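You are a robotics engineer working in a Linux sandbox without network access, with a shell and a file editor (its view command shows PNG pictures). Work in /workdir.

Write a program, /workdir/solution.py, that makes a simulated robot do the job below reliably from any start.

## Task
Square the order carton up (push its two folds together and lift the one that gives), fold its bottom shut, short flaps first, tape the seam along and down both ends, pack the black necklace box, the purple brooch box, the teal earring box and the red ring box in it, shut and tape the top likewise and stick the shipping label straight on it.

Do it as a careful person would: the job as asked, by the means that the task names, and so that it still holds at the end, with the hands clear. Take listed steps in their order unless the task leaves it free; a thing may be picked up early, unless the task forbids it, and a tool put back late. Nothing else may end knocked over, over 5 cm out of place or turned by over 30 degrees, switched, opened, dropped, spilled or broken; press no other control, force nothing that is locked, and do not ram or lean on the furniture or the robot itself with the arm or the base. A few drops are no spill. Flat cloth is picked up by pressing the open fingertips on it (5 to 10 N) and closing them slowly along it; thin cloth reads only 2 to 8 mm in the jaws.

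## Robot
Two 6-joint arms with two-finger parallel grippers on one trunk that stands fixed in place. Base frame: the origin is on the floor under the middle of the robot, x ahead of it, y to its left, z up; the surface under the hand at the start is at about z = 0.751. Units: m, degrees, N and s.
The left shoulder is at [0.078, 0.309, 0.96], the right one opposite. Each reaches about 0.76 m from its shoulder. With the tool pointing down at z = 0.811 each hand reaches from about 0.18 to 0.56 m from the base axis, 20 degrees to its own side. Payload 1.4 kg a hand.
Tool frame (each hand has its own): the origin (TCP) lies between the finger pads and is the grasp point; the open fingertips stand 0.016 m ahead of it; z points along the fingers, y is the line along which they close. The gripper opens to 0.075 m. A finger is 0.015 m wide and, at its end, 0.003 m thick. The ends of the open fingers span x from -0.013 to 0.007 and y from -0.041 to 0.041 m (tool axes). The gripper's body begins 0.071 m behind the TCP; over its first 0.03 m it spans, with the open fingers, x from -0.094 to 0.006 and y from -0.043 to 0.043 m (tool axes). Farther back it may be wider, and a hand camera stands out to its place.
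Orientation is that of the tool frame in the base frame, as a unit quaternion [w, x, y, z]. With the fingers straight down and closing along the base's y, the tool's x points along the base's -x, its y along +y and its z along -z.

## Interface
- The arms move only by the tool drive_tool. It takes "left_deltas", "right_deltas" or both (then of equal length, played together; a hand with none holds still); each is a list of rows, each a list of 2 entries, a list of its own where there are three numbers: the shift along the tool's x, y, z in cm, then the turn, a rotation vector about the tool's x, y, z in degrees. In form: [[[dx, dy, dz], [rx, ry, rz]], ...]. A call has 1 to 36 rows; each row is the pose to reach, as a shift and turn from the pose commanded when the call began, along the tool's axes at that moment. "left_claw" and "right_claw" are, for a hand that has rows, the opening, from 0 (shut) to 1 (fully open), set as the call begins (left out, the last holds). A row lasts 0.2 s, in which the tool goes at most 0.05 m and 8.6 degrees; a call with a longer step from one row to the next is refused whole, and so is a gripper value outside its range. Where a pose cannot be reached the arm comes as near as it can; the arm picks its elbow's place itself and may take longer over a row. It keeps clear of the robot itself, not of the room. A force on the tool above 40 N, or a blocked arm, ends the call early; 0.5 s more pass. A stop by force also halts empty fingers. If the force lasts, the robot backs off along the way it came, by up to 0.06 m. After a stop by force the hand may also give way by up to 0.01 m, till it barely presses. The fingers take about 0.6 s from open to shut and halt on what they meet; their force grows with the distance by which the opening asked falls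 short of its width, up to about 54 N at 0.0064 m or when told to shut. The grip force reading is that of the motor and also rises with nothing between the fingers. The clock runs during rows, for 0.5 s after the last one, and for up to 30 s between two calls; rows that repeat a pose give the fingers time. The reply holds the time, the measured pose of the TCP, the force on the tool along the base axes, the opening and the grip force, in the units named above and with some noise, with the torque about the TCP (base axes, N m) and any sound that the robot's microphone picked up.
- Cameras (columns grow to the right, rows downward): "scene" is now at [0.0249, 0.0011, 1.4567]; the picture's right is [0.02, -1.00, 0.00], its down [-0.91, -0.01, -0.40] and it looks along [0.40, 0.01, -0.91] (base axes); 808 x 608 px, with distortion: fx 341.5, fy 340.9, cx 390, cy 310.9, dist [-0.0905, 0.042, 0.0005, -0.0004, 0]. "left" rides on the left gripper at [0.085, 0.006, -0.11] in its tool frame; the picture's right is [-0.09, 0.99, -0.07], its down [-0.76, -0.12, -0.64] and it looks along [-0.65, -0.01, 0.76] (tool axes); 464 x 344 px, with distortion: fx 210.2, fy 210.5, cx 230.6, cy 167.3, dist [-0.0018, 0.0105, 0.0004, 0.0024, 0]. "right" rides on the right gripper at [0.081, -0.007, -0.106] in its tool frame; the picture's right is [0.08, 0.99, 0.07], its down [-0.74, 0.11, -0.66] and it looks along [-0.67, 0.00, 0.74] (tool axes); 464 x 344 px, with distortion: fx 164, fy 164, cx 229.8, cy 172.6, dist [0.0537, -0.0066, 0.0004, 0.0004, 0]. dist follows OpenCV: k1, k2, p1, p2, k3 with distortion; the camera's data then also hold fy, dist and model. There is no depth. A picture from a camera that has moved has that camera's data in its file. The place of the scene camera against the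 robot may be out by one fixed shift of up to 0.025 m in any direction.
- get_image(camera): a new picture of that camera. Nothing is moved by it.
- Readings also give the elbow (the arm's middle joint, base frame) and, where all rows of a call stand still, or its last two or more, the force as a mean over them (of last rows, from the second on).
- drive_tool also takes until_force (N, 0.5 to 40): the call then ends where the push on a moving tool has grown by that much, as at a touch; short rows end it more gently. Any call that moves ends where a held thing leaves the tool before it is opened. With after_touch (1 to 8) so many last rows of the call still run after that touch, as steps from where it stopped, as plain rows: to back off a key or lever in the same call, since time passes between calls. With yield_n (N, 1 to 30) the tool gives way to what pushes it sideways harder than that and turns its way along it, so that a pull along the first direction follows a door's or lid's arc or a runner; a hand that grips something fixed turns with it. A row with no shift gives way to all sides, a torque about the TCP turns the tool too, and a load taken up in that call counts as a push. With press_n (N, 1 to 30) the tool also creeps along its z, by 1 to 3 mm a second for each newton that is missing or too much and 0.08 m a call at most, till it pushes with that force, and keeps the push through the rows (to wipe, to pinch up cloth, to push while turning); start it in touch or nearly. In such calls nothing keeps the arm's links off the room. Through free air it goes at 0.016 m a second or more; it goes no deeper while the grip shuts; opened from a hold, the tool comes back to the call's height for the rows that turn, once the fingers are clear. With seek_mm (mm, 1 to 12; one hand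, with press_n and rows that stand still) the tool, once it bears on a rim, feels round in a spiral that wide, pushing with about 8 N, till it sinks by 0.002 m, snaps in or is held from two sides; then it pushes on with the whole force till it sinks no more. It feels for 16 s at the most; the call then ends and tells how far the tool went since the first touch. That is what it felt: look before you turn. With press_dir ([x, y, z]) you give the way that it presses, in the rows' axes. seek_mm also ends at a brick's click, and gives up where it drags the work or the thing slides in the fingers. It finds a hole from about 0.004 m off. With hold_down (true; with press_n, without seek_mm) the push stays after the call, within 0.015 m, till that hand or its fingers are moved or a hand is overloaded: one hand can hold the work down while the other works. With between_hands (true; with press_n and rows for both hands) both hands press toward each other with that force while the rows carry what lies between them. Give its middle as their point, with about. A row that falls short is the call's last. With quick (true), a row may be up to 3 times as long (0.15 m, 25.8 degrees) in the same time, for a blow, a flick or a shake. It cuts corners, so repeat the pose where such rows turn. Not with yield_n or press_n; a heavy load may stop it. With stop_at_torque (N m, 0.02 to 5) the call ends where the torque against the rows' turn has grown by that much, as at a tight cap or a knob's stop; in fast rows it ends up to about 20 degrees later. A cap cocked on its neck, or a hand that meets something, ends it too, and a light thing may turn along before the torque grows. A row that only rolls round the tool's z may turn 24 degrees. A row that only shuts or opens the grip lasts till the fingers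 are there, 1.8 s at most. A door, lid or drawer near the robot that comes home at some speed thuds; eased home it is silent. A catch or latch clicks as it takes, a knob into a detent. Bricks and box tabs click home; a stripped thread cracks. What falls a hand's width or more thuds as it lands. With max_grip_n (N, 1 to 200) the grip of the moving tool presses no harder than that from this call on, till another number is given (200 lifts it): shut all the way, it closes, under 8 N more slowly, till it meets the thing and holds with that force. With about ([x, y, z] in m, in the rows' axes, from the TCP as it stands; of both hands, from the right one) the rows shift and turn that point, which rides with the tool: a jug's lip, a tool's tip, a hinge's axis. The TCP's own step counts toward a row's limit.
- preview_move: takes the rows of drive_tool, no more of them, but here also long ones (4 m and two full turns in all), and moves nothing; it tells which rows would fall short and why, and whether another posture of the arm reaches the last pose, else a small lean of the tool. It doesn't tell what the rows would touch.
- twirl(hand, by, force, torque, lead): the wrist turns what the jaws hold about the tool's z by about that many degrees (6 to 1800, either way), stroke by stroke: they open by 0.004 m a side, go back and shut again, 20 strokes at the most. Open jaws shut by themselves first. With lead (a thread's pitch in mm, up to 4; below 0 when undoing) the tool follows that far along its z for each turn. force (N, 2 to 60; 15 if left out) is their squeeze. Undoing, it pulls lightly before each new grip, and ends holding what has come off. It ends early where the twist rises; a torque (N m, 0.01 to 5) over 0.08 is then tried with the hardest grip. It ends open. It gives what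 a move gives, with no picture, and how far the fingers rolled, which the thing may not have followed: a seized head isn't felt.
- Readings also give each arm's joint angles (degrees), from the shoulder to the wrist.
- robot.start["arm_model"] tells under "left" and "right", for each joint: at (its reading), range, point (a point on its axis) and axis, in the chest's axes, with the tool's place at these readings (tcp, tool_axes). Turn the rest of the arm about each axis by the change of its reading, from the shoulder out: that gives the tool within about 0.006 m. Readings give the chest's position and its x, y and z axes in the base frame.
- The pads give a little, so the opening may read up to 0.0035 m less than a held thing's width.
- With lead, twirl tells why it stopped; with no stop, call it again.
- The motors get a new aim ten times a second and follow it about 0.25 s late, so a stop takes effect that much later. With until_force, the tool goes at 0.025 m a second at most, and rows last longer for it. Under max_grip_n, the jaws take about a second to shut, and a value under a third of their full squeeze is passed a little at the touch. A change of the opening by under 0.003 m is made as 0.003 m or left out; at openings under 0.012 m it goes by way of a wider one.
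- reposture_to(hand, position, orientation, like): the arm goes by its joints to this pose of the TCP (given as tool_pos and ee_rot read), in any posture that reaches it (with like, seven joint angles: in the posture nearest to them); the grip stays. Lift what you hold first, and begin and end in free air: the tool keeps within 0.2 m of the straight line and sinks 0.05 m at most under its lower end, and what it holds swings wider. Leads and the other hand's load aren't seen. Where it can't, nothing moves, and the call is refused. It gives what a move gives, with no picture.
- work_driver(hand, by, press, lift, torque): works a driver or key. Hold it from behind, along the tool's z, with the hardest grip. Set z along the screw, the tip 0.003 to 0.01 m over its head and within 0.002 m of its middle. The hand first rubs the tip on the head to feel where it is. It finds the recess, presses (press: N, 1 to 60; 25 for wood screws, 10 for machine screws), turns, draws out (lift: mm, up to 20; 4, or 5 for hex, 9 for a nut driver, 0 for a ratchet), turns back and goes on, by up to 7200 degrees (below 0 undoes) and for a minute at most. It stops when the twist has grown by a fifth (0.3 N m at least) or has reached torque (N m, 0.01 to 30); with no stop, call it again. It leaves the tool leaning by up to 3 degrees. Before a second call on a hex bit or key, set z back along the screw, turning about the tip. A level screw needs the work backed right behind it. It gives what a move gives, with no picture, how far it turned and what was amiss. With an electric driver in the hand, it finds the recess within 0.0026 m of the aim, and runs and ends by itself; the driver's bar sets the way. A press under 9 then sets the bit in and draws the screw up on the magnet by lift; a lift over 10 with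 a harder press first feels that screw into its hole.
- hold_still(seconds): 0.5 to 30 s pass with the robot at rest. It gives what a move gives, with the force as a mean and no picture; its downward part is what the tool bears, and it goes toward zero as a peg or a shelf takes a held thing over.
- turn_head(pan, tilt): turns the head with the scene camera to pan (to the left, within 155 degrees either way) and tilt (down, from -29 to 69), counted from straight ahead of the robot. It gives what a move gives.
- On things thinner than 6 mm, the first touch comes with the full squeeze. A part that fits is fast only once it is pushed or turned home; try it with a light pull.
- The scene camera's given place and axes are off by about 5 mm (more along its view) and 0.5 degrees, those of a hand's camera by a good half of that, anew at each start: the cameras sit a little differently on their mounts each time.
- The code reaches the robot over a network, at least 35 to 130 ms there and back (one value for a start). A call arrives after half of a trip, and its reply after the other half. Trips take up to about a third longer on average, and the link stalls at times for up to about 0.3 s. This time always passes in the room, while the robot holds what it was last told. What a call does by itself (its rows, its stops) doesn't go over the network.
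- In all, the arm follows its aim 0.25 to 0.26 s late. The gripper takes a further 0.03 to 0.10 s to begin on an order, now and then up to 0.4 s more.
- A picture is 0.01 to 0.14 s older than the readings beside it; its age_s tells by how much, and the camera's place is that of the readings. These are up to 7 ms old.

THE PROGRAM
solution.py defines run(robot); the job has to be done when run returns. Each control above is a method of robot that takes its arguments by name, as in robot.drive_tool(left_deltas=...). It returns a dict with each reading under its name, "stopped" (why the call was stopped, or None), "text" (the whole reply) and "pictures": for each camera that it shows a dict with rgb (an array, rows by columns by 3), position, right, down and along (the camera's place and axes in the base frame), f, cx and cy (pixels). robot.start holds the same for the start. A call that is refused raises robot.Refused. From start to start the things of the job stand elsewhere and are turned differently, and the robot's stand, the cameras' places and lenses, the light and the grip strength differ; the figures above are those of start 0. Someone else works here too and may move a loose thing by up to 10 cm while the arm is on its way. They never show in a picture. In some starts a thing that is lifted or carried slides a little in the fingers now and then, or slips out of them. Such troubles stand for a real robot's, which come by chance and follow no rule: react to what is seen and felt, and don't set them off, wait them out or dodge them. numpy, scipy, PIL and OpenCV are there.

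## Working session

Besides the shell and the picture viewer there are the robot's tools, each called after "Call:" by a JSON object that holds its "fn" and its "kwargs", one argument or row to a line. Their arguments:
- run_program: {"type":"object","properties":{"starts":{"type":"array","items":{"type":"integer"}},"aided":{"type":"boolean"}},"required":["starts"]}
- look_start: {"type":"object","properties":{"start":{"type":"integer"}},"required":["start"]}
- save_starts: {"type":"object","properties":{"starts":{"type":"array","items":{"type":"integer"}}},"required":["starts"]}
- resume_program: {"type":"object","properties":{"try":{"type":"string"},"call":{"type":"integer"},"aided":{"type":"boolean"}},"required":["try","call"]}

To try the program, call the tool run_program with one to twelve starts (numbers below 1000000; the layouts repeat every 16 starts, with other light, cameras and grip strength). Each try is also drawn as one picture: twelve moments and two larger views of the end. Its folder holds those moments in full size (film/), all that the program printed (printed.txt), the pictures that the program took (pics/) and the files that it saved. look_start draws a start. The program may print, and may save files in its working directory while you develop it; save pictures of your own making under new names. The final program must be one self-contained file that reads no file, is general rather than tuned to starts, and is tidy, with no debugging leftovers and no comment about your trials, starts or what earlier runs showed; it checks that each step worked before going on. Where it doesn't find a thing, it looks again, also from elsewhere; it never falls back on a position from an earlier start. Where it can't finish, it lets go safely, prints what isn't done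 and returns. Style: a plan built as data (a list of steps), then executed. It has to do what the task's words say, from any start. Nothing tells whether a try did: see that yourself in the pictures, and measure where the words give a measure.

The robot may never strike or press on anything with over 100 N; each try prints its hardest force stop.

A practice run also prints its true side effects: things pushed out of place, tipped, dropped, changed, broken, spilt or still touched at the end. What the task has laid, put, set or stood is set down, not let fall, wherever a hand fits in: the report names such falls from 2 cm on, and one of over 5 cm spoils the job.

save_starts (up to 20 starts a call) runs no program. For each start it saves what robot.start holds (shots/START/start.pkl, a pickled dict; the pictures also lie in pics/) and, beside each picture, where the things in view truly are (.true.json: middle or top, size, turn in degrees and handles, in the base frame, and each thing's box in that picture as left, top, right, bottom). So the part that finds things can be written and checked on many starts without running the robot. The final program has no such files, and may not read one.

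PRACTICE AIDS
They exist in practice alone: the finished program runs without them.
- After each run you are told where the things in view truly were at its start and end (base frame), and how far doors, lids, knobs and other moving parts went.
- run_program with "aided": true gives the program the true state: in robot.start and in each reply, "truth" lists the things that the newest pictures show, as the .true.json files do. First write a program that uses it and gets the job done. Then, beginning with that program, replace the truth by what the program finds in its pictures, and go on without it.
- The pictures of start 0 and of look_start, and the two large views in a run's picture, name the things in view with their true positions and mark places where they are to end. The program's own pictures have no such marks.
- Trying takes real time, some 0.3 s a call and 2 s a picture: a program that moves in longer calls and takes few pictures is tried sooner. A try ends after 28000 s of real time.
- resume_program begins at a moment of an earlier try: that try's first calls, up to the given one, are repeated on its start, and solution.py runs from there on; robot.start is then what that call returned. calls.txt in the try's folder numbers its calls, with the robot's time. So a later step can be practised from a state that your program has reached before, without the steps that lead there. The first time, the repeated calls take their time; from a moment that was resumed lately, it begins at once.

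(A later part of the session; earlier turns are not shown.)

View /workdir/v/m.png

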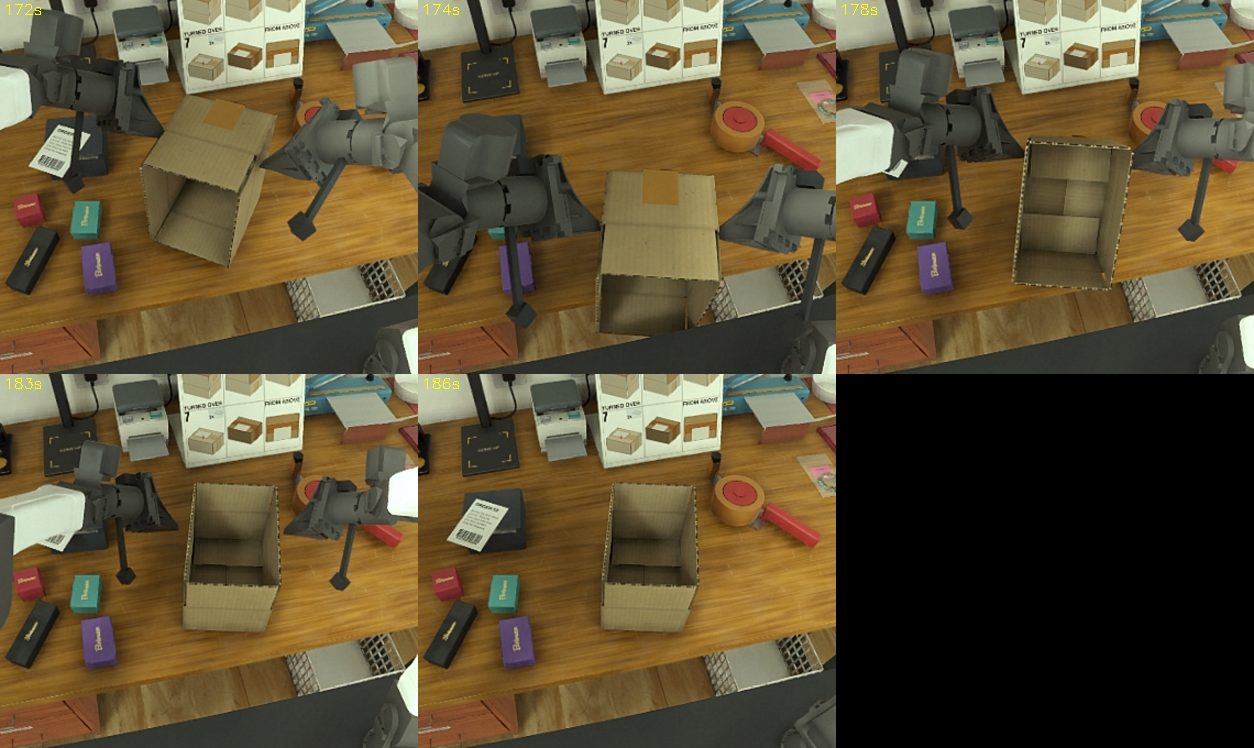

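```bash
cd /workdir && ls . dev && cat dev/kin.py dev/rig.py
```

```text
.:
dev
lg
mk.sh
pics
runs
sh.py
shots
solution.py
start0
v

dev:
ba.py
ba2.py
calib.py
cam.py
dbg.py
dry.py
exp1.py
exp10.py
exp11.py
exp12.py
exp13.py
exp14.py
exp15.py
exp16.py
exp17.py
exp18.py
exp19.py
exp2.py
exp20.py
exp21.py
exp22.py
exp23.py
exp24.py
exp25.py
exp26.py
exp27.py
exp28.py
exp29.py
exp3.py
exp30.py
exp4.py
exp5.py
exp6.py
exp7.py
exp8.py
exp9.py
kin.py
lib.py
mont.py
parts.txt
prim.py
ref.py
rig.py
room.py
tcal.py
import math

import cv2
import numpy as np
from scipy.sparse import csr_matrix
from scipy.spatial.distance import cdist
from scipy.spatial.transform import Rotation as Rot

X, Y, Z = np.eye(3)
HANDS = ("left", "right")
FULL_GAP = 0.075
TIP = np.array([0.0, 0.0, 0.015])


def cross(a, b):
    return np.array([a[1] * b[2] - a[2] * b[1], a[2] * b[0] - a[0] * b[2], a[0] * b[1] - a[1] * b[0]])


def unit(v):
    v = np.asarray(v, float)
    return v / np.linalg.norm(v)


def turn(axis, deg):
    """Rotation matrix about an axis."""
    x, y, z = unit(axis)
    k = np.array([[0, -z, y], [z, 0, -x], [-y, x, 0]])
    a = math.radians(deg)
    return np.eye(3) + math.sin(a) * k + (1 - math.cos(a)) * k @ k


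def frame(z, x=None, y=None):
    """Tool axes (as columns) from the fingers' direction and one more axis."""
    z = unit(z)
    if x is None:
        x = cross(y, z)
    x = unit(np.asarray(x, float) - np.dot(x, z) * z)
    return np.column_stack([x, cross(z, x), z])


def from_quat(q):
    return Rot.from_quat([q[1], q[2], q[3], q[0]]).as_matrix()


def to_quat(R):
    x, y, z, w = Rot.from_matrix(R).as_quat()
    return [float(w), float(x), float(y), float(z)]


def rotvec(R):
    return np.degrees(Rot.from_matrix(R).as_rotvec())


def from_rotvec(v):
    return Rot.from_rotvec(np.radians(v)).as_matrix()


class Kinematics:
    """Closed-form model of one arm. Joints: yaw, shoulder, elbow, pitch, swing, roll."""

    UPPER, FORE, BEND = 0.264, math.hypot(0.245, 0.06), math.degrees(math.atan2(0.06, 0.245))
    OUT, WRIST, TOOL = 0.02, 0.074, np.array([0.044, 0.0, 0.1663])
    R0 = np.array([[0.0, 0, 1], [0, 1, 0], [-1, 0, 0]])
    LOW = np.array([-148.0, -88, 2, -88, -88, -118])
    HIGH = np.array([148.0, 118, 175, 88, 88, 118])
    MASS = np.array([0.0, 1.2, 0.85, 0.45, 0.35, 0.55])

    def __init__(self, hand):
        self.side = 1 if hand == "left" else -1
        self.base = np.array([0.06, 0.3 * self.side, 0.96])

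    def from_reading(self, j):
        s = self.side
        return np.array([-s * j[0], j[1], j[3], j[4], s * (j[5] - 90), -s * j[6]])

    def links(self, q):
        """Shoulder, elbow, pitch joint, wrist centre, TCP and the tool's axes."""
        A = turn(Z, q[0])
        shoulder = self.base + A[:, 0] * self.OUT
        elbow = shoulder + A @ turn(Y, q[1])[:, 2] * self.UPPER
        pitch = elbow + A @ turn(Y, q[1] + q[2] - self.BEND)[:, 2] * self.FORE
        B = A @ turn(Y, q[1] + q[2] - 90 + q[3])
        wrist = pitch + B[:, 0] * self.WRIST
        R = B @ turn(Z, q[4]) @ turn(X, q[5]) @ self.R0
        return shoulder, elbow, pitch, wrist, wrist + R @ self.TOOL, R

    def pose(self, q):
        return self.links(q)[4:]

    def joints(self, p, R):
        """Joint angles for a pose. Where the arm is too short, the elbow's is under BEND."""
        w = p - R @ self.TOOL - self.base
        yaw = math.atan2(w[1], w[0])
        c, s = math.cos(yaw), math.sin(yaw)
        M = np.array([[c, s, 0], [-s, c, 0], [0, 0, 1]]) @ R @ self.R0.T
        swing = math.asin(max(-1, min(1, M[1, 0])))
        phi = math.atan2(-M[2, 0], M[0, 0])
        roll = math.atan2(-M[1, 2], M[1, 1])
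        r = math.hypot(w[0], w[1]) - self.OUT - self.WRIST * math.cos(phi)
        h = w[2] + self.WRIST * math.sin(phi)
        k = (r * r + h * h - self.UPPER ** 2 - self.FORE ** 2) / (2 * self.UPPER * self.FORE)
        e = math.acos(max(k, -1)) if k < 1 else 2 * (1 - k)
        shoulder = math.atan2(r, h) - math.atan2(self.FORE * math.sin(e), self.UPPER + self.FORE * k)
        q = np.degrees([yaw, shoulder, e, phi, swing, roll])
        q[2] += self.BEND
        q[3] = (q[3] - q[1] - q[2] + 270) % 360 - 180
        return q

    def margin(self, p, R, zero=0.0):
        """Degrees that the tightest joint has to spare; below zero the pose is out of reach."""
        q = self.joints(p, R)
        return float(min((q - zero - self.LOW).min(), (self.HIGH - q + zero).min(), (q[2] - self.BEND) / 2 - 4))

    def axes(self, q):
        """A point on each joint's axis, and its direction."""
        shoulder, elbow, pitch, wrist, _, R = self.links(q)
        across = turn(Z, q[0])[:, 1]
        return (np.array([self.base, shoulder, elbow, pitch, wrist, wrist]),
                np.array([Z, across, across, across, cross(wrist - pitch, across) / self.WRIST, R[:, 2]]))

    def jacobian(self, q, point):
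        """Motion (m, rad) of a point on the tool per radian of each joint."""
        origins, axes = self.axes(q)
        return np.vstack([np.cross(axes, point - origins).T, axes.T])

    def weight(self, q):
        """Rough torque of the arm's own weight about each joint."""
        origins, axes = self.axes(q)
        middles = np.vstack([origins[:1], (origins[1:4] + origins[2:5]) / 2, origins[5] + np.outer([0.03, 0.08], axes[5])])
        carried = np.cumsum(self.MASS[::-1])[::-1, None]
        moment = np.cumsum((self.MASS[:, None] * middles)[::-1], 0)[::-1] - carried * origins
        return 9.81 * (axes[:, 1] * moment[:, 0] - axes[:, 0] * moment[:, 1])


class Trouble(Exception):
    """A step cannot go on."""


def blend(a, b, s):
    return a[0] + s * (b[0] - a[0]), from_rotvec(s * rotvec(b[1] @ a[1].T)) @ a[1]


def apart(a, b):
    return np.linalg.norm(a[0] - b[0]), math.degrees(math.acos(min(1, (np.sum(a[1] * b[1]) - 1) / 2)))


class Arm:
    """One arm: its readings, what they mean in the room, and what to command to get somewhere.

    The joints have zero errors, sag and play (so the tool is not where it is read), and they
    stick (so the reading trails the command). Both are taken out here.
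    """

    USUAL = np.array([0.0, 10, 95, 75, 0, 0])
    SAG = np.array([0.0, 0.045, 0.04, 0.5, 0.45, 0.0])
    PLAY = np.array([0.14, 0.03, 0.03, 0.03, 0.05, 0.05])
    STICK = np.array([0.24, 0.2, 0.21, 0.33, 0.36, 0.42])
    STICK_PER_NM = np.array([0.03, 0.066, 0.07, 0.15, 0.25, 0.2])
    GIVE = np.degrees(1 / np.array([80.0, 80, 80, 10, 10, 10]))

    def __init__(self, hand, start):
        self.hand = hand
        self.kin = Kinematics(hand)
        self.zero, self.shift = np.zeros(6), np.zeros(3)
        self.stick = np.ones(6)
        self.way = np.zeros(6)
        self.push, self.at = np.zeros(3), TIP
        self.weight, self.weight_at = 0.0, TIP
        self.read(start)
        model = start.get("arm_model")
        self.want = self.kin.from_reading(model[hand]["at"]) if model else self.q
        self.sent = self.kin.pose(self.want)
        self.claw = self.gap / FULL_GAP

    def read(self, reply):
        h = self.hand
        self.q = self.kin.from_reading(reply[h + "_joint angles"])
        self.force = np.array(reply.get(h + "_mean force", reply[h + "_wrist_force"]), float)
        self.gap = reply[h + "_finger_gap"]

    def set_errors(self, zero, shift):
        """The joints' zero errors, and by how much the tool is misplaced in the usual posture."""
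        self.zero = zero
        self.shift = shift + self.kin.pose(self.USUAL)[0] - self.kin.pose(self.USUAL + zero)[0]

    def true_pose(self, q, way):
        p, R = self.kin.pose(q + self.zero + self.SAG * self.kin.weight(q) - self.PLAY * way)
        return p + self.shift, R

    @property
    def pose(self):
        """Where the tool is."""
        return self.true_pose(self.bent, self.way)

    @property
    def bent(self):
        return self.q - self.SAG * self.strain(self.q, self.push)

    def strain(self, q, push):
        """Joint torques that bear the load and make the point `at` of the tool exert a force."""
        return self.levers(q, self.at) @ push + self.levers(q, self.weight_at)[:, 2] * self.weight

    def levers(self, q, point):
        p, R = self.kin.pose(q + self.zero)
        return self.kin.jacobian(q + self.zero, p + R @ point)[:3].T

    @property
    def felt(self):
        """The force that the point `at` exerts, judged by how far the joints give."""
        lag = self.lag(self.q)
        torque = (self.kin.joints(*self.sent) - self.q - 0.7 * self.way * lag) / self.GIVE - self.strain(self.q, np.zeros(3))
        trust = self.GIVE / lag
        return np.linalg.lstsq(self.levers(self.q, self.at) * trust[:, None], torque * trust, rcond=None)[0]

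    @property
    def aim(self):
        """Where the tool was told to be."""
        return self.true_pose(self.want, 0)

    def joints(self, pose):
        """The reading at which the tool truly has this pose."""
        q = self.kin.joints(pose[0] - self.shift, pose[1])
        if q[2] < self.kin.BEND:
            raise Trouble(f"the {self.hand} arm is too short for a move")
        return q - self.zero - self.SAG * self.kin.weight(q)

    def margin(self, pose):
        return self.kin.margin(pose[0] - self.shift, pose[1], self.zero)

    def lag(self, q):
        return self.stick * (self.STICK + self.STICK_PER_NM * np.abs(self.kin.weight(q) - self.strain(q, self.push)))

    def commands(self, path, pushes=None):
        """Poses to command so that the readings follow a path of joint angles while the tool pushes."""
        poses = []
        for q, self.push in zip(path, pushes or [self.push] * len(path)):
            self.way = np.clip(self.way + (q - self.want) / 0.08, -1, 1)
            self.want = q
            lead = q + self.way * (self.lag(q) + self.PLAY) + (self.GIVE + self.SAG) * self.strain(q, self.push)
            within = np.clip(lead, self.kin.LOW + 0.3, self.kin.HIGH - 0.3)
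            if np.abs(within - lead).max() > 4:
                raise Trouble(f"a joint of the {self.hand} arm would pass its end")
            poses.append(self.kin.pose(within))
        return poses


class Rig:
    """Moves of both arms, given as true poses in the base frame."""

    def __init__(self, robot):
        self.robot = robot
        self.arm = {h: Arm(h, robot.start) for h in HANDS}
        self.mount = {c: np.zeros(6) for c in ("scene",) + HANDS}
        self.reply = robot.start

    def take(self, reply):
        self.reply = reply
        for arm in self.arm.values():
            arm.read(reply)
        return reply

    def send(self, poses, claws, **options):
        """One call of drive_tool. Returns why it was stopped, or None."""
        for h, path in poses.items():
            p0, R0 = self.arm[h].sent
            options[h + "_deltas"] = [[(100 * R0.T @ (p - p0)).tolist(), rotvec(R0.T @ R).tolist()] for p, R in path]
            if h in claws:
                options[h + "_claw"] = self.arm[h].claw = float(np.clip(claws[h], 0, 1))
            if any(d > 0.049 or a > 8.5 for d, a in map(apart, [(p0, R0)] + path, path)):
                options["quick"] = True
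        reply = self.take(self.robot.drive_tool(**options))
        for h, path in poses.items():
            self.arm[h].sent = path[-1]
        after_call(self, options, reply)
        stopped = reply["stopped"] or ("out of reach" in reply["text"] and "out of reach") or None
        if stopped:
            for h in poses:
                self.regain(h)
        return stopped

    def regain(self, hand):
        """After a stop the commanded pose is unknown: command the present one afresh."""
        arm = self.arm[hand]
        arm.want, arm.way, arm.push = arm.q, np.zeros(6), np.zeros(3)
        arm.sent = arm.kin.pose(arm.q)
        try:
            self.take(self.robot.reposture_to(hand=hand, position=arm.sent[0].tolist(), orientation=to_quat(arm.sent[1]),
                                              like=list(self.reply[hand + "_joint angles"])))
            after_call(self, {hand + "_deltas": 0}, self.reply)
        except self.robot.Refused as e:
            log("regain refused", e)

    def play(self, paths, claws=None, push=None, **options):
        """Follow lists of joint angles, one per row."""
        n = max(len(path) for path in paths.values())
        before = {h: (self.arm[h].want, self.arm[h].way, self.arm[h].push) for h in paths}
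        try:
            poses = {h: self.arm[h].commands(list(path) + [path[-1]] * (n - len(path)), (push or {}).get(h)) for h, path in paths.items()}
        except Trouble:
            for h, state in before.items():
                self.arm[h].want, self.arm[h].way, self.arm[h].push = state
            raise
        for i in range(0, n, 36):
            stopped = self.send({h: path[i:i + 36] for h, path in poses.items()}, {} if i else claws or {}, **options)
            if stopped:
                return stopped
        return None

    def line(self, goals, step=0.025, claws=None, rest=0, spin=7.5, push=None, **options):
        """Straight moves through lists of poses; the hands pass their k-th poses together.

        push gives the force that a hand exerts at each pose, or at the last one.
        """
        goals = {h: g if isinstance(g, list) else [g] for h, g in goals.items()}
        legs = max(len(g) for g in goals.values())
        goals = {h: [self.arm[h].aim] + g + g[-1:] * (legs - len(g)) for h, g in goals.items()}
        rows = [max(1, *(math.ceil(max(d / step, a / spin) - 0.05) for d, a in (apart(*g[k:k + 2]) for g in goals.values())))
                for k in range(legs)]
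        marks = [(k, (i + 1) / n) for k, n in enumerate(rows) for i in range(n)] + [(legs - 1, 1.0)] * rest
        paths = {h: [self.arm[h].joints(blend(g[k], g[k + 1], s)) for k, s in marks] for h, g in goals.items()}
        pushes = {}
        for h, force in (push or {}).items():
            if isinstance(force, list):
                force = [self.arm[h].push] + force
                pushes[h] = [force[k] + s * (force[k + 1] - force[k]) for k, s in marks]
            else:
                pushes[h] = list(np.linspace(self.arm[h].push, force, len(marks) + 1)[1:])
        return self.play(paths, claws, pushes, **options)

    def swing(self, goals, claws=None, step=0.05, spin=16):
        """Moves through free air that are straight in the joints; goals are poses or joint angles."""
        goals = {h: g if isinstance(g, list) else [g] for h, g in goals.items()}
        paths = {h: [self.arm[h].want] for h in goals}
        for k in range(max(len(g) for g in goals.values())):
            to = {h: g[min(k, len(g) - 1)] for h, g in goals.items()}
            to = {h: self.arm[h].joints(g) if isinstance(g, tuple) else g for h, g in to.items()}
            n = 1
            for h in goals:
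                poses = [self.arm[h].kin.pose(q) for q in np.linspace(paths[h][-1], to[h], 7)]
                n = max(n, *(math.ceil(6 * max(d / step, a / spin)) for d, a in map(apart, poses, poses[1:])))
            for h in goals:
                paths[h] += list(np.linspace(paths[h][-1], to[h], n + 1)[1:])
        return self.play({h: path[1:] for h, path in paths.items()}, claws)

    def settle(self, *hands, within=0.0012, tries=2):
        """In free air, take out what sticking joints have left of the last move."""
        for _ in range(tries):
            poses = {}
            for h in hands:
                arm = self.arm[h]
                miss = arm.want + arm.PLAY * arm.way - arm.q
                if np.linalg.norm(arm.kin.pose(arm.q + miss)[0] - arm.kin.pose(arm.q)[0]) > within:
                    lag, lead = arm.lag(arm.q), arm.kin.joints(*arm.sent) - arm.q
                    moving = np.abs(miss) > 0.08
                    way = np.sign(miss)
                    lead = np.where(moving, miss + np.where(lead * way > 0.6 * lag, lead, 0.85 * way * lag), lead)
                    poses[h] = [arm.kin.pose(np.clip(arm.q + np.clip(lead, -2.5, 2.5), arm.kin.LOW + 0.3, arm.kin.HIGH - 0.3))]
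            if not poses or self.send(poses, {}):
                return

    def grip(self, claws, rows=1, **options):
        return self.send({h: [self.arm[h].sent] * rows for h in claws}, claws, **options)

    def look(self, camera):
        """A picture, with the camera's place put right."""
        reply = self.robot.get_image(camera=camera)
        view = View(reply["pictures"][camera])
        view.camera = camera
        if camera in HANDS:
            view.reading = self.arm[camera].bent, self.arm[camera].way
        self.correct(view)
        after_look(self, view, reply)
        return view

    def correct(self, view):
        p, R = view.given
        slip = self.mount[view.camera]
        p, R = p + R @ slip[:3], R @ from_rotvec(slip[3:])
        if view.camera in HANDS:
            arm, (q, way) = self.arm[view.camera], view.reading
            (p0, R0), (p1, R1) = arm.kin.pose(q), arm.true_pose(q, way)
            p, R = p1 + R1 @ R0.T @ (p - p0), R1 @ R0.T @ R
            view.tool = p1, R1
        view.p, view.R = p, R
```

```bash
cd /workdir && cat dev/room.py dev/dbg.py
```

```text
# ---------------------------------------------------------------- shapes and clearances


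def block(centre, axes, size):
    """A box as one row of numbers: middle, axes, half sizes."""
    return np.r_[centre, np.ravel(axes), np.asarray(size) / 2]


def distances(points, blocks):
    """Distance of each point from the nearest block; below zero inside one."""
    axes = blocks[:, 3:12].reshape(-1, 3, 3)
    over = np.abs(points @ axes - np.einsum("ni,nij->nj", blocks[:, :3], axes)[:, None]) - blocks[:, None, 12:]
    outside = np.maximum(over, 0)
    return (np.sqrt(np.einsum("nmi,nmi->nm", outside, outside)) + np.minimum(over.max(2), 0)).min(0)


def skin(sections, spacing=0.011):
    """Points on a body given by its sections (z, x from, x to, y from, y to)."""
    points = []
    for a, b in zip(sections, sections[1:]):
        for z, x0, x1, y0, y1 in np.linspace(a, b, math.ceil(np.abs(np.subtract(a, b)).max() / spacing) + 1):
            xs, ys = (np.linspace(lo, hi, math.ceil((hi - lo) / spacing) + 1) for lo, hi in ((x0, x1), (y0, y1)))
            points += [(x, y, z) for x in xs for y in ys if x in (x0, x1) or y in (y0, y1)]
    return np.unique(np.round(points, 5), axis=0)


FINGER = skin([(0.015, -0.008, 0.007, 0, 0.003), (0, -0.02, 0.007, 0, 0.006), (-0.02, -0.04, 0.007, 0, 0.012),
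               (-0.038, -0.06, 0.007, 0, 0.021), (-0.052, -0.095, 0.007, 0, 0.03)])
PALM = skin([(-0.057, -0.095, 0.007, -0.045, 0.045), (-0.085, -0.095, 0.007, -0.045, 0.045)], 0.016)
KNOBS = np.array([(-0.044, 0, z, 0.031) for z in (-0.1, -0.125, -0.15, -0.175)]
                 + [(x, 0, -0.122, 0.012) for x in (0, 0.02, 0.04, 0.06)] + [(0.095, 0, -0.123, 0.021)])


def hand_balls(pose, gap):
    """The gripper and its camera as balls (x, y, z, radius)."""
    finger = FINGER + [0, gap / 2, 0]
    points = np.vstack([finger, finger * [1, -1, 1], PALM])
    balls = np.vstack([np.c_[points, np.zeros(len(points))], KNOBS])
    balls[:, :3] = balls[:, :3] @ pose[1].T + pose[0]
    return balls


def link_balls(kin, q):
    """Upper arm, forearm and wrist as balls."""
    shoulder, elbow, pitch, wrist, _, _ = kin.links(q)
    across = turn(Z, q[0])[:, 1]
    corner = elbow + 0.06 * turn(across, kin.BEND - 90) @ unit(pitch - elbow)
    motor = wrist + 0.055 * cross(wrist - pitch, across) / kin.WRIST
    return np.vstack([np.linspace(np.r_[a, ra], np.r_[b, rb], n) for a, ra, b, rb, n in (
        ((shoulder + elbow) / 2, 0.04, elbow, 0.05, 4), (corner, 0.045, pitch, 0.04, 8), (pitch, 0.042, motor, 0.042, 3),
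        (wrist, 0.036, motor, 0.042, 2))])


def filled(blocks, spacing=0.025):
    """Points all over some blocks."""
    points = []
    for b in blocks:
        grid = np.meshgrid(*(np.linspace(-h, h, math.ceil(2 * h / spacing) + 1) if h > 0.002 else [0] for h in b[12:]))
        points.append(b[:3] + np.reshape(grid, (3, -1)).T @ b[3:12].reshape(3, 3).T)
    return np.vstack(points)


def tune(cost, usual, spread, rounds=7, batch=30):
    """The values near the usual ones for which a cost is least, and that cost."""
    usual, spread = np.array(usual, float), np.array(spread, float)
    dice = np.random.default_rng(0)
    tried = [(cost(usual), np.zeros(len(usual)))]
    width = np.full(len(usual), 1.2)
    for k in range(rounds if tried[0][0] > 0.02 else 0):
        for _ in range(batch if k else 2 * batch):
            x = tried[dice.integers(min(len(tried), 4)) if k else 0][1] + width * dice.standard_normal(len(usual))
            if k == 0 or 0.1 * x @ x < tried[3][0]:
                tried.append((cost(usual + x * spread) + 0.1 * x @ x, x))
        tried.sort(key=lambda t: t[0])
        width = 0.4 * width + 0.4 * np.std([x for _, x in tried[:6]], 0)
    total, x = tried[0]
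    return usual + x * spread, total - 0.1 * x @ x


class Room:
    """What stands around, and moves that keep clear of it."""

    def __init__(self, rig, level):
        self.rig, self.level = rig, level
        self.things = {"table": [block([0.9, 0, level - 0.1], np.eye(3), [1.6, 3, 0.2])],
                       "robot": [block([0.035, 0, 0.85], np.eye(3), [0.23, 0.85, 0.086]),
                                 block([-0.04, 0, 1.2], np.eye(3), [0.08, 0.08, 0.62]),
                                 block([0.02, 0, 1.46], np.eye(3), [0.14, 0.16, 0.12])]}
        self.load = {h: np.zeros((0, 3)) for h in HANDS}

    def blocks(self, skip=()):
        return np.vstack([b for name, b in self.things.items() if name not in skip])

    def carry(self, hand, name):
        """From now on a thing rides with a hand."""
        p, R = self.rig.arm[hand].pose
        self.load[hand] = (filled(self.things.pop(name)) - p) @ R

    def drop(self, hand):
        self.load[hand] = np.zeros((0, 3))

    def balls(self, hand, q, gap=None):
        arm = self.rig.arm[hand]
        p, R = pose = arm.true_pose(q, 0)
        load = self.load[hand] @ R.T + p
        return np.vstack([link_balls(arm.kin, q + arm.zero) + np.r_[arm.shift, 0], np.c_[load, np.zeros(len(load))],
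                          hand_balls(pose, arm.gap if gap is None else gap)])

    @staticmethod
    def between(a, b):
        """Clearance between two arms."""
        a, b = (s[(s[:, 3] > 0) | (np.arange(len(s)) % 3 == 0)] for s in (a, b))
        return (cdist(a[:, :3], b[:, :3]) - a[:, 3:] - b[:, 3]).min() - 0.012

    def other(self, hand):
        hand = HANDS[1 - HANDS.index(hand)]
        return self.balls(hand, self.rig.arm[hand].want)

    def squeeze(self, poses, gap, blocks, want=0.02, snug=None):
        """How awkward some hands' poses are: 0 with room and reach to spare, about 4 with none.

        The whole arm should keep `want` from the blocks; `snug` ones may be near the fingertips.
        """
        cost, shapes = 0.0, []
        for hand, pose in poses.items():
            arm = self.rig.arm[hand]
            spare = arm.margin(pose)
            cost += 4 * max(0, 1 - spare / 12) ** 2
            if spare <= 0:
                cost += 8
                continue
            balls = self.balls(hand, arm.joints(pose), gap[hand] if isinstance(gap, dict) else gap)
            shapes.append(balls)
            cost += 4 * max(0, 1 - (distances(balls[:, :3], blocks) - balls[:, 3]).min() / want) ** 2
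            if snug is not None:
                behind = np.clip(np.abs((balls[:, :3] - pose[0]) @ pose[1][:, 2] - TIP[2]) / 4 - 0.007, -0.005, 0.012)
                cost += 4 * max(0, (behind + balls[:, 3] - distances(balls[:, :3], snug)).max() / 0.012) ** 2
        if len(shapes) == 2:
            cost += 4 * max(0, 1 - self.between(*shapes) / 0.025) ** 2
        return cost

    def route(self, hand, goal, gap):
        """Joint angles to pass on a clear way to the goal."""
        arm, blocks, other = self.rig.arm[hand], self.blocks(), self.other(hand)

        def clearance(q):
            balls = self.balls(hand, q, gap)
            return min((distances(balls[:, :3], blocks) - balls[:, 3]).min(), self.between(balls, other))

        def length(a, b):
            return np.linalg.norm((a - b) * [0.008, 0.008, 0.007, 0.0045, 0.0035, 0.0025])

        ends = [(q, clearance(q) - 0.003) for q in (arm.want, goal)]

        def clear(a, b):
            n = 2 + int(length(a, b) / 0.025)
            for s in sorted(np.arange(1, n + 1), key=lambda i: -(i & -i) - n * (i == n)):
                q = a + (b - a) * s / n
                if clearance(q) < min(0.03, *(c + 0.1 * length(q, e) for e, c in ends)):
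                    return False
            return True

        if clear(arm.want, goal):
            return [goal]
        dice = np.random.default_rng(0)
        trees = [[arm.want]], [[goal]]
        found = []
        for k in range(1500):
            q = arm.want + dice.random() * (goal - arm.want) + [0, -8, -4, 0, 0, 0]
            q = np.clip(q + dice.standard_normal(6) * min(12 + k / 8, 35), arm.kin.LOW + 5, arm.kin.HIGH - 5)
            links = []
            for tree in trees:
                near = min(tree, key=lambda chain: length(chain[-1], q) + 0.05 * len(chain))
                for stop in (q, near[-1] + (q - near[-1]) * min(0.5, 0.08 / length(q, near[-1]))):
                    if stop[2] > 20 and clear(near[-1], stop):
                        tree.append(near + [stop])
                        links += [tree[-1]] if stop is q else []
                        break
            if len(links) == 2:
                found.append(links[0] + links[1][-2::-1])
                if len(found) == 5:
                    break
        if not found:
            raise Trouble(f"the {hand} arm finds no clear way")
        return min(found, key=lambda chain: sum(map(length, chain, chain[1:])))[1:]

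    def go(self, hand, goal, claw=None):
        """Through free air to a pose or to joint angles."""
        arm = self.rig.arm[hand]
        goal = arm.joints(goal) if isinstance(goal, tuple) else np.array(goal, float)
        gap = max(arm.gap, FULL_GAP * (claw or 0))
        for _ in range(2):
            step = 0.035 if len(self.load[hand]) else 0.05
            if not self.rig.swing({hand: self.route(hand, goal, gap)}, {} if claw is None else {hand: claw}, step):
                return
        raise Trouble(f"the {hand} arm was stopped on its way")


# ---------------------------------------------------------------- the things of the job

LENGTH, WIDTH, DEPTH, FLAP, CARD = 0.21, 0.145, 0.095, 0.073, 0.003


class Carton:
    """The carton's place and shape.

    Its x runs along the long walls and its z toward the end being worked on (end 0).
    Sides 0 and 2 are the long ones. Flap angles count inward from straight on.
    """

    def __init__(self, p, R, skew=90.0, flaps=0.0):
        self.p, self.R, self.skew = np.array(p, float), R, skew
        self.flaps = np.zeros((2, 4)) + flaps

    def corners(self):
        """The middles of the four creases between the walls; 0 and 2 are the two folds."""
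        u, d = self.R[:, 0] * LENGTH / 2, self.R @ turn(Z, self.skew)[:, 0] * WIDTH / 2
        return self.p + np.array([-u - d, u - d, u + d, d - u])

    def side(self, i):
        """The middle of a wall's inner face, the way it runs and the way out."""
        corners = self.corners()
        a, b = corners[i % 4], corners[(i + 1) % 4]
        along = unit(b - a)
        return (a + b) / 2, along, cross(along, self.R[:, 2])

    def hinge(self, i, end=0):
        middle, _, out = self.side(i)
        return middle + out * CARD / 2 + self.R[:, 2] * (1 - 2 * end) * (DEPTH / 2 - 0.0035 * (i % 2))

    def flap(self, i, end=0, angle=None):
        """The way from a flap's hinge to its free edge, and the way its outer face looks."""
        a = math.radians(self.flaps[end, i] if angle is None else angle)
        up, out = self.R[:, 2] * (1 - 2 * end), self.side(i)[2]
        return up * math.cos(a) - out * math.sin(a), up * math.sin(a) + out * math.cos(a)

    def blocks(self):
        """Four walls, the four flaps of end 0, the four of end 1."""
        walls, flaps = [], [[], []]
        for i in range(4):
            middle, along, out = self.side(i)
            span = (LENGTH, WIDTH)[i % 2]
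            walls.append(block(middle + out * CARD / 2, np.c_[along, self.R[:, 2], out], [span, DEPTH - 0.007 * (i % 2), CARD]))
            for end in (0, 1):
                run, face = self.flap(i, end)
                flaps[end].append(block(self.hinge(i, end) + run * FLAP / 2, np.c_[along, run, face], [span - 0.005, FLAP, CARD]))
        return np.array(walls + flaps[0] + flaps[1])


class Gun:
    """The tape gun. Its origin is the middle of the roll; x runs from the handle to the nose, z to the hub."""

    ROLLER, TEETH, HANDLE = np.array([0.1025, -0.0585, 0]), np.array([0.093, -0.033, 0]), np.array([-0.125, -0.025, 0])

    def __init__(self, p, R):
        self.p, self.R = p, R

    def at(self, local):
        return self.p + self.R @ local

    def blocks(self):
        return np.array([block(self.at(self.HANDLE), self.R, [0.135, 0.024, 0.04]),
                         block(self.at([0.072, -0.035, 0]), self.R @ turn(Z, -38), [0.1, 0.034, 0.058])]
                        + [block(self.p, self.R @ turn(Z, a), [0.105, 0.052, 0.058]) for a in (0, 45, 90, 135)])

import os, pickle, time, json
np.set_printoptions(precision=3, suppress=True, linewidth=200)
_LOG = open('log.txt', 'w') if '/runs/' in os.getcwd() else None
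_CALLS = []
TRUTH = {}
_N = [0, 0]
def log(*a):
    print(*a, file=_LOG, flush=True)
def note_truth(reply):
    for t in reply.get('truth') or []:
        TRUTH[t['name']] = t
_LAST = {}
def carton_state(reply):
    s = []
    for t in reply.get('truth') or []:
        n = t['name']
        if n in ('order carton back wall', 'order carton right wall') and any(o['name'] == 'order carton left wall' for o in reply['truth']): continue
        if 'now' in t: w = '%s=%s' % (''.join(w[0] for w in n.split()[2:]) if 'back' not in n else 'k' + ''.join(w[0] for w in n.split()[3:]), ('%.1f' if 1 < abs(t['now']) < 4 else '%.0f') % t['now']); w = w.replace('=-0', '=0')
        elif n == 'order carton': w = 'C%s y%g t%g' % (t['centre'], t['yaw'], t['tilt'])
        elif n in ('red tape gun', 'shipping label'): w = '%s%s y%g t%g' % (n.split()[-1], t['centre'], t['yaw'], t['tilt'])
        else: continue
        if _LAST.get(n, w.split('=')[0] + '=0') != w: s.append(w.replace(', ', ','))
        _LAST[n] = w
    return ' '.join(sorted(s))
class Counted:
    def __init__(s, robot, n0=0): s._r = robot; s.start = robot.start; s.Refused = robot.Refused; _N[0] = n0
    def __getattr__(s, k):
        f = getattr(s._r, k)
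        def g(**kw):
            _N[0] += 1
            return f(**kw)
        return g
def _i(v): return '[' + ' '.join('%d' % round(x) for x in v) + ']'
def after_call(rig, call, reply):
    if not _LOG: return
    note_truth(reply)
    _CALLS.append(dict(n=_N[0], call=call, reply={k: v for k, v in reply.items() if k != 'pictures'}, arms={h: dict(a.__dict__, kin=None) for h, a in rig.arm.items()}))
    with open('calls.pkl', 'ab') as f: pickle.dump(_CALLS[-1], f)
    s = '#%d t=%.0f' % (_N[0], reply['clock'])
    for h, a in rig.arm.items():
        if h + '_deltas' in call:
            s += ' %s%s e%s f%s g%.1f' % (h[0], _i(1000 * a.pose[0]), _i(1000 * (a.pose[0] - a.aim[0])), _i(a.felt), 1000 * a.gap)
    extra = [l for l in reply['text'].split('\n') if not l.startswith(('left_', 'right_', 'clock', 'chest', 'head pan', 'left joints', 'right joints'))]
    log(s, ' / '.join(extra), carton_state(reply))
def after_look(rig, view, reply):
    if not _LOG: return
    note_truth(reply)
    name = '%03d%s' % (_N[0], view.camera[0])
    cv2.imwrite(name + '.png', np.ascontiguousarray(view.rgb[..., ::-1]))
    pickle.dump(dict(view=dict(view.__dict__, rgb=None), truth=reply.get('truth'), arms={h: dict(a.__dict__, kin=None) for h, a in rig.arm.items()}), open(name + '.pkl', 'wb'))
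    log('PIC', name, carton_state(reply))
def checkpoint(rig, name, **extra):
    if not _LOG: return
    pickle.dump(dict(n=_N[0], mount=rig.mount, arms={h: dict(a.__dict__, kin=None) for h, a in rig.arm.items()}, truth=TRUTH, extra=extra), open('ck%d.pk' % _N[0], 'wb'))
    log('CHECKPOINT', name, _N[0])
def restore(robot, run, n, base=(7, 40)):
    import glob
    f = glob.glob('/workdir/runs/%03d_*/ck%d.pk' % (run, n))
    d = pickle.load(open((f or glob.glob('/workdir/runs/%03d_*/ck%d.pk' % base))[0], 'rb'))
    if not f:
        f = open(glob.glob('/workdir/runs/%03d_*/calls.pkl' % run)[0], 'rb')
        while True:
            c = pickle.load(f); d['truth'].update({t['name']: t for t in c['reply'].get('truth') or []})
            if c['n'] == n: d['arms'] = c['arms']; break
    r = Counted(robot, n)
    if 'left_joint angles' not in r.start: r.start = r.hold_still(seconds=0.5)
    rig = Rig(r); rig.mount = d['mount']; TRUTH.update(d['truth'])
    for h, a in rig.arm.items(): a.__dict__.update({k: v for k, v in d['arms'][h].items() if k != 'kin'})
    if hasattr(type(robot), 'DRY'): robot.adopt(rig, d['truth'])
    return rig, d['extra']
DOWN = frame(-Z, -X)
def lean(hand, p, pitch, roll=0):
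    """tool leaning out in the arm's own plane"""
    d = np.array(p)[:2] - Kinematics(hand).base[:2]
    return turn(Z, math.degrees(math.atan2(d[1], d[0]))) @ turn(Y, -pitch) @ DOWN @ turn(Z, roll)
def wall(): return TRUTH['order carton left wall']['now']
OFF = np.array([-.0035, .0005, -.0025])
def folds(z0):
    T = TRUTH
    u = turn(Z, T['order carton']['yaw']) @ X; v = np.cross(Z, u)
    A = np.array(T['order carton']['centre']) + OFF - 0.105 * u; A[2] = z0
    return A, u, v
def wait(g, s):
    r = g.take(g.robot.hold_still(seconds=s)); note_truth(r); log('wait', s, carton_state(r))
def bye(g):
    g.robot.turn_head(pan=150, tilt=-25)
def vp(arm, eye, target, low=0.8, off=22):
    best = None
    for r in range(0, 360, 10):
        d = np.array(target) - eye
        R = turn(d, r) @ frame(d, x=[0.3, 0.2, 1]) @ turn(Y, off); pose = np.array(eye) - R @ [0.083, 0, -0.108], R
        m = min(arm.margin(pose), 30) - abs(arm.joints(pose)[5]) * 0.05 if arm.margin(pose) > 0 else -99
        if pose[0][2] > low and (best is None or m > best[0]): best = m, pose
    if best[0] < 0: log('VP margin', best[0], eye)
    return best[1]
def piv(n): return np.array(TRUTH['order carton ' + n]['pivot']) + OFF
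def axis(n): return unit(TRUTH['order carton ' + n]['axis'])
def true_carton(g, work='bottom'):
    """carton from the truth in the last reply"""
    T = {t['name'][13:]: t for t in g.reply.get('truth') or TRUTH.values() if 'pivot' in t}
    names = ['front', 'right', 'back', 'left']; th = 90
    for n in ('left wall', 'right wall', 'back wall'):
        if n in T: th = T[n]['now'] if n[0] != 'b' else 180 - T[n]['now']
    m = Carton([0, 0, 0], np.eye(3), th); a, b, P, Q = [], [], [], []
    for i, s in enumerate(names):
        if s + ' wall' in T: a.append(Z); b.append(T[s + ' wall']['axis'])
        for e, en in enumerate(('bottom', 'top')):
            n = f'{s} {en} flap'
            m.flaps[e, i] = TRUTH.get('order carton ' + n, {'now': 0})['now']
            if n in T: a.append(m.side(i)[1] * (2 * e - 1)); b.append(T[n]['axis']); P.append(m.hinge(i, e)); Q.append(T[n]['pivot'])
    P, Q = np.array(P), np.array(Q)
    R = Rot.align_vectors(np.vstack([b, 10 * (Q - Q.mean(0))]), np.vstack([a, 10 * (P - P.mean(0))]))[0].as_matrix()
    p = Q.mean(0) - R @ P.mean(0) + OFF
    if work == 'bottom': return Carton(p, R, th, m.flaps)
    return Carton(p, R @ turn(X, 180), 180 - th, m.flaps[::-1][:, [2, 1, 0, 3]])
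def true_gun():
    t = TRUTH['red tape gun']; R = turn(Z, t['yaw'])
    return Gun(np.array(t['centre']) + OFF + R @ [0.039, 0.008, 0], R)
def true_room(g, z0):
    room = Room(g, z0)
    for n, t in TRUTH.items():
        if 'size' in t and (n.endswith(' box') or 'label' in n): room.things[n] = [block(np.array(t['centre']) + OFF, turn(Z, t.get('yaw', 0)), t['size'])]
    if 'red tape gun' in TRUTH: room.things['gun'] = true_gun().blocks()
    room.things['back'] = [block([TRUTH['label feeder']['centre'][0] + 0.31, 0, z0 + 0.2], np.eye(3), [0.4, 2, 0.4])]
    return room
def bearing(v): return math.degrees(math.atan2(v[1], v[0]))
def sweep(g, ps, **k): return g.line({h: [p[h] for p in ps] for h in ps[0]}, **{'step': 0.02, **k})
def peek(g, room, h, eye, target):
    A = g.arm[h]; blocks = room.blocks(); other = room.other(h)
    def cost(q):
        if (q < A.kin.LOW + 6).any() or (q > A.kin.HIGH - 6).any() or q[2] < 25: return 1e4
        p, R = A.true_pose(q, 0); e = p + R @ [0.083, 0, -0.108]; d = R @ turn(Y, -25) @ Z
        b = room.balls(h, q); k = min((distances(b[:, :3], blocks) - b[:, 3]).min(), room.between(b, other))
        return np.sum((e - eye) ** 2) / 0.02 ** 2 + np.sum((d - unit(target - e)) ** 2) / 0.08 ** 2 + 300 * max(0, 1 - k / 0.035) ** 2
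    q, k = tune(cost, A.USUAL, [40, 30, 35, 50, 50, 70], 16, 60); log('peek', q, k)
    room.go(h, q); g.robot.hold_still(seconds=0.5); return g.look(h)
```

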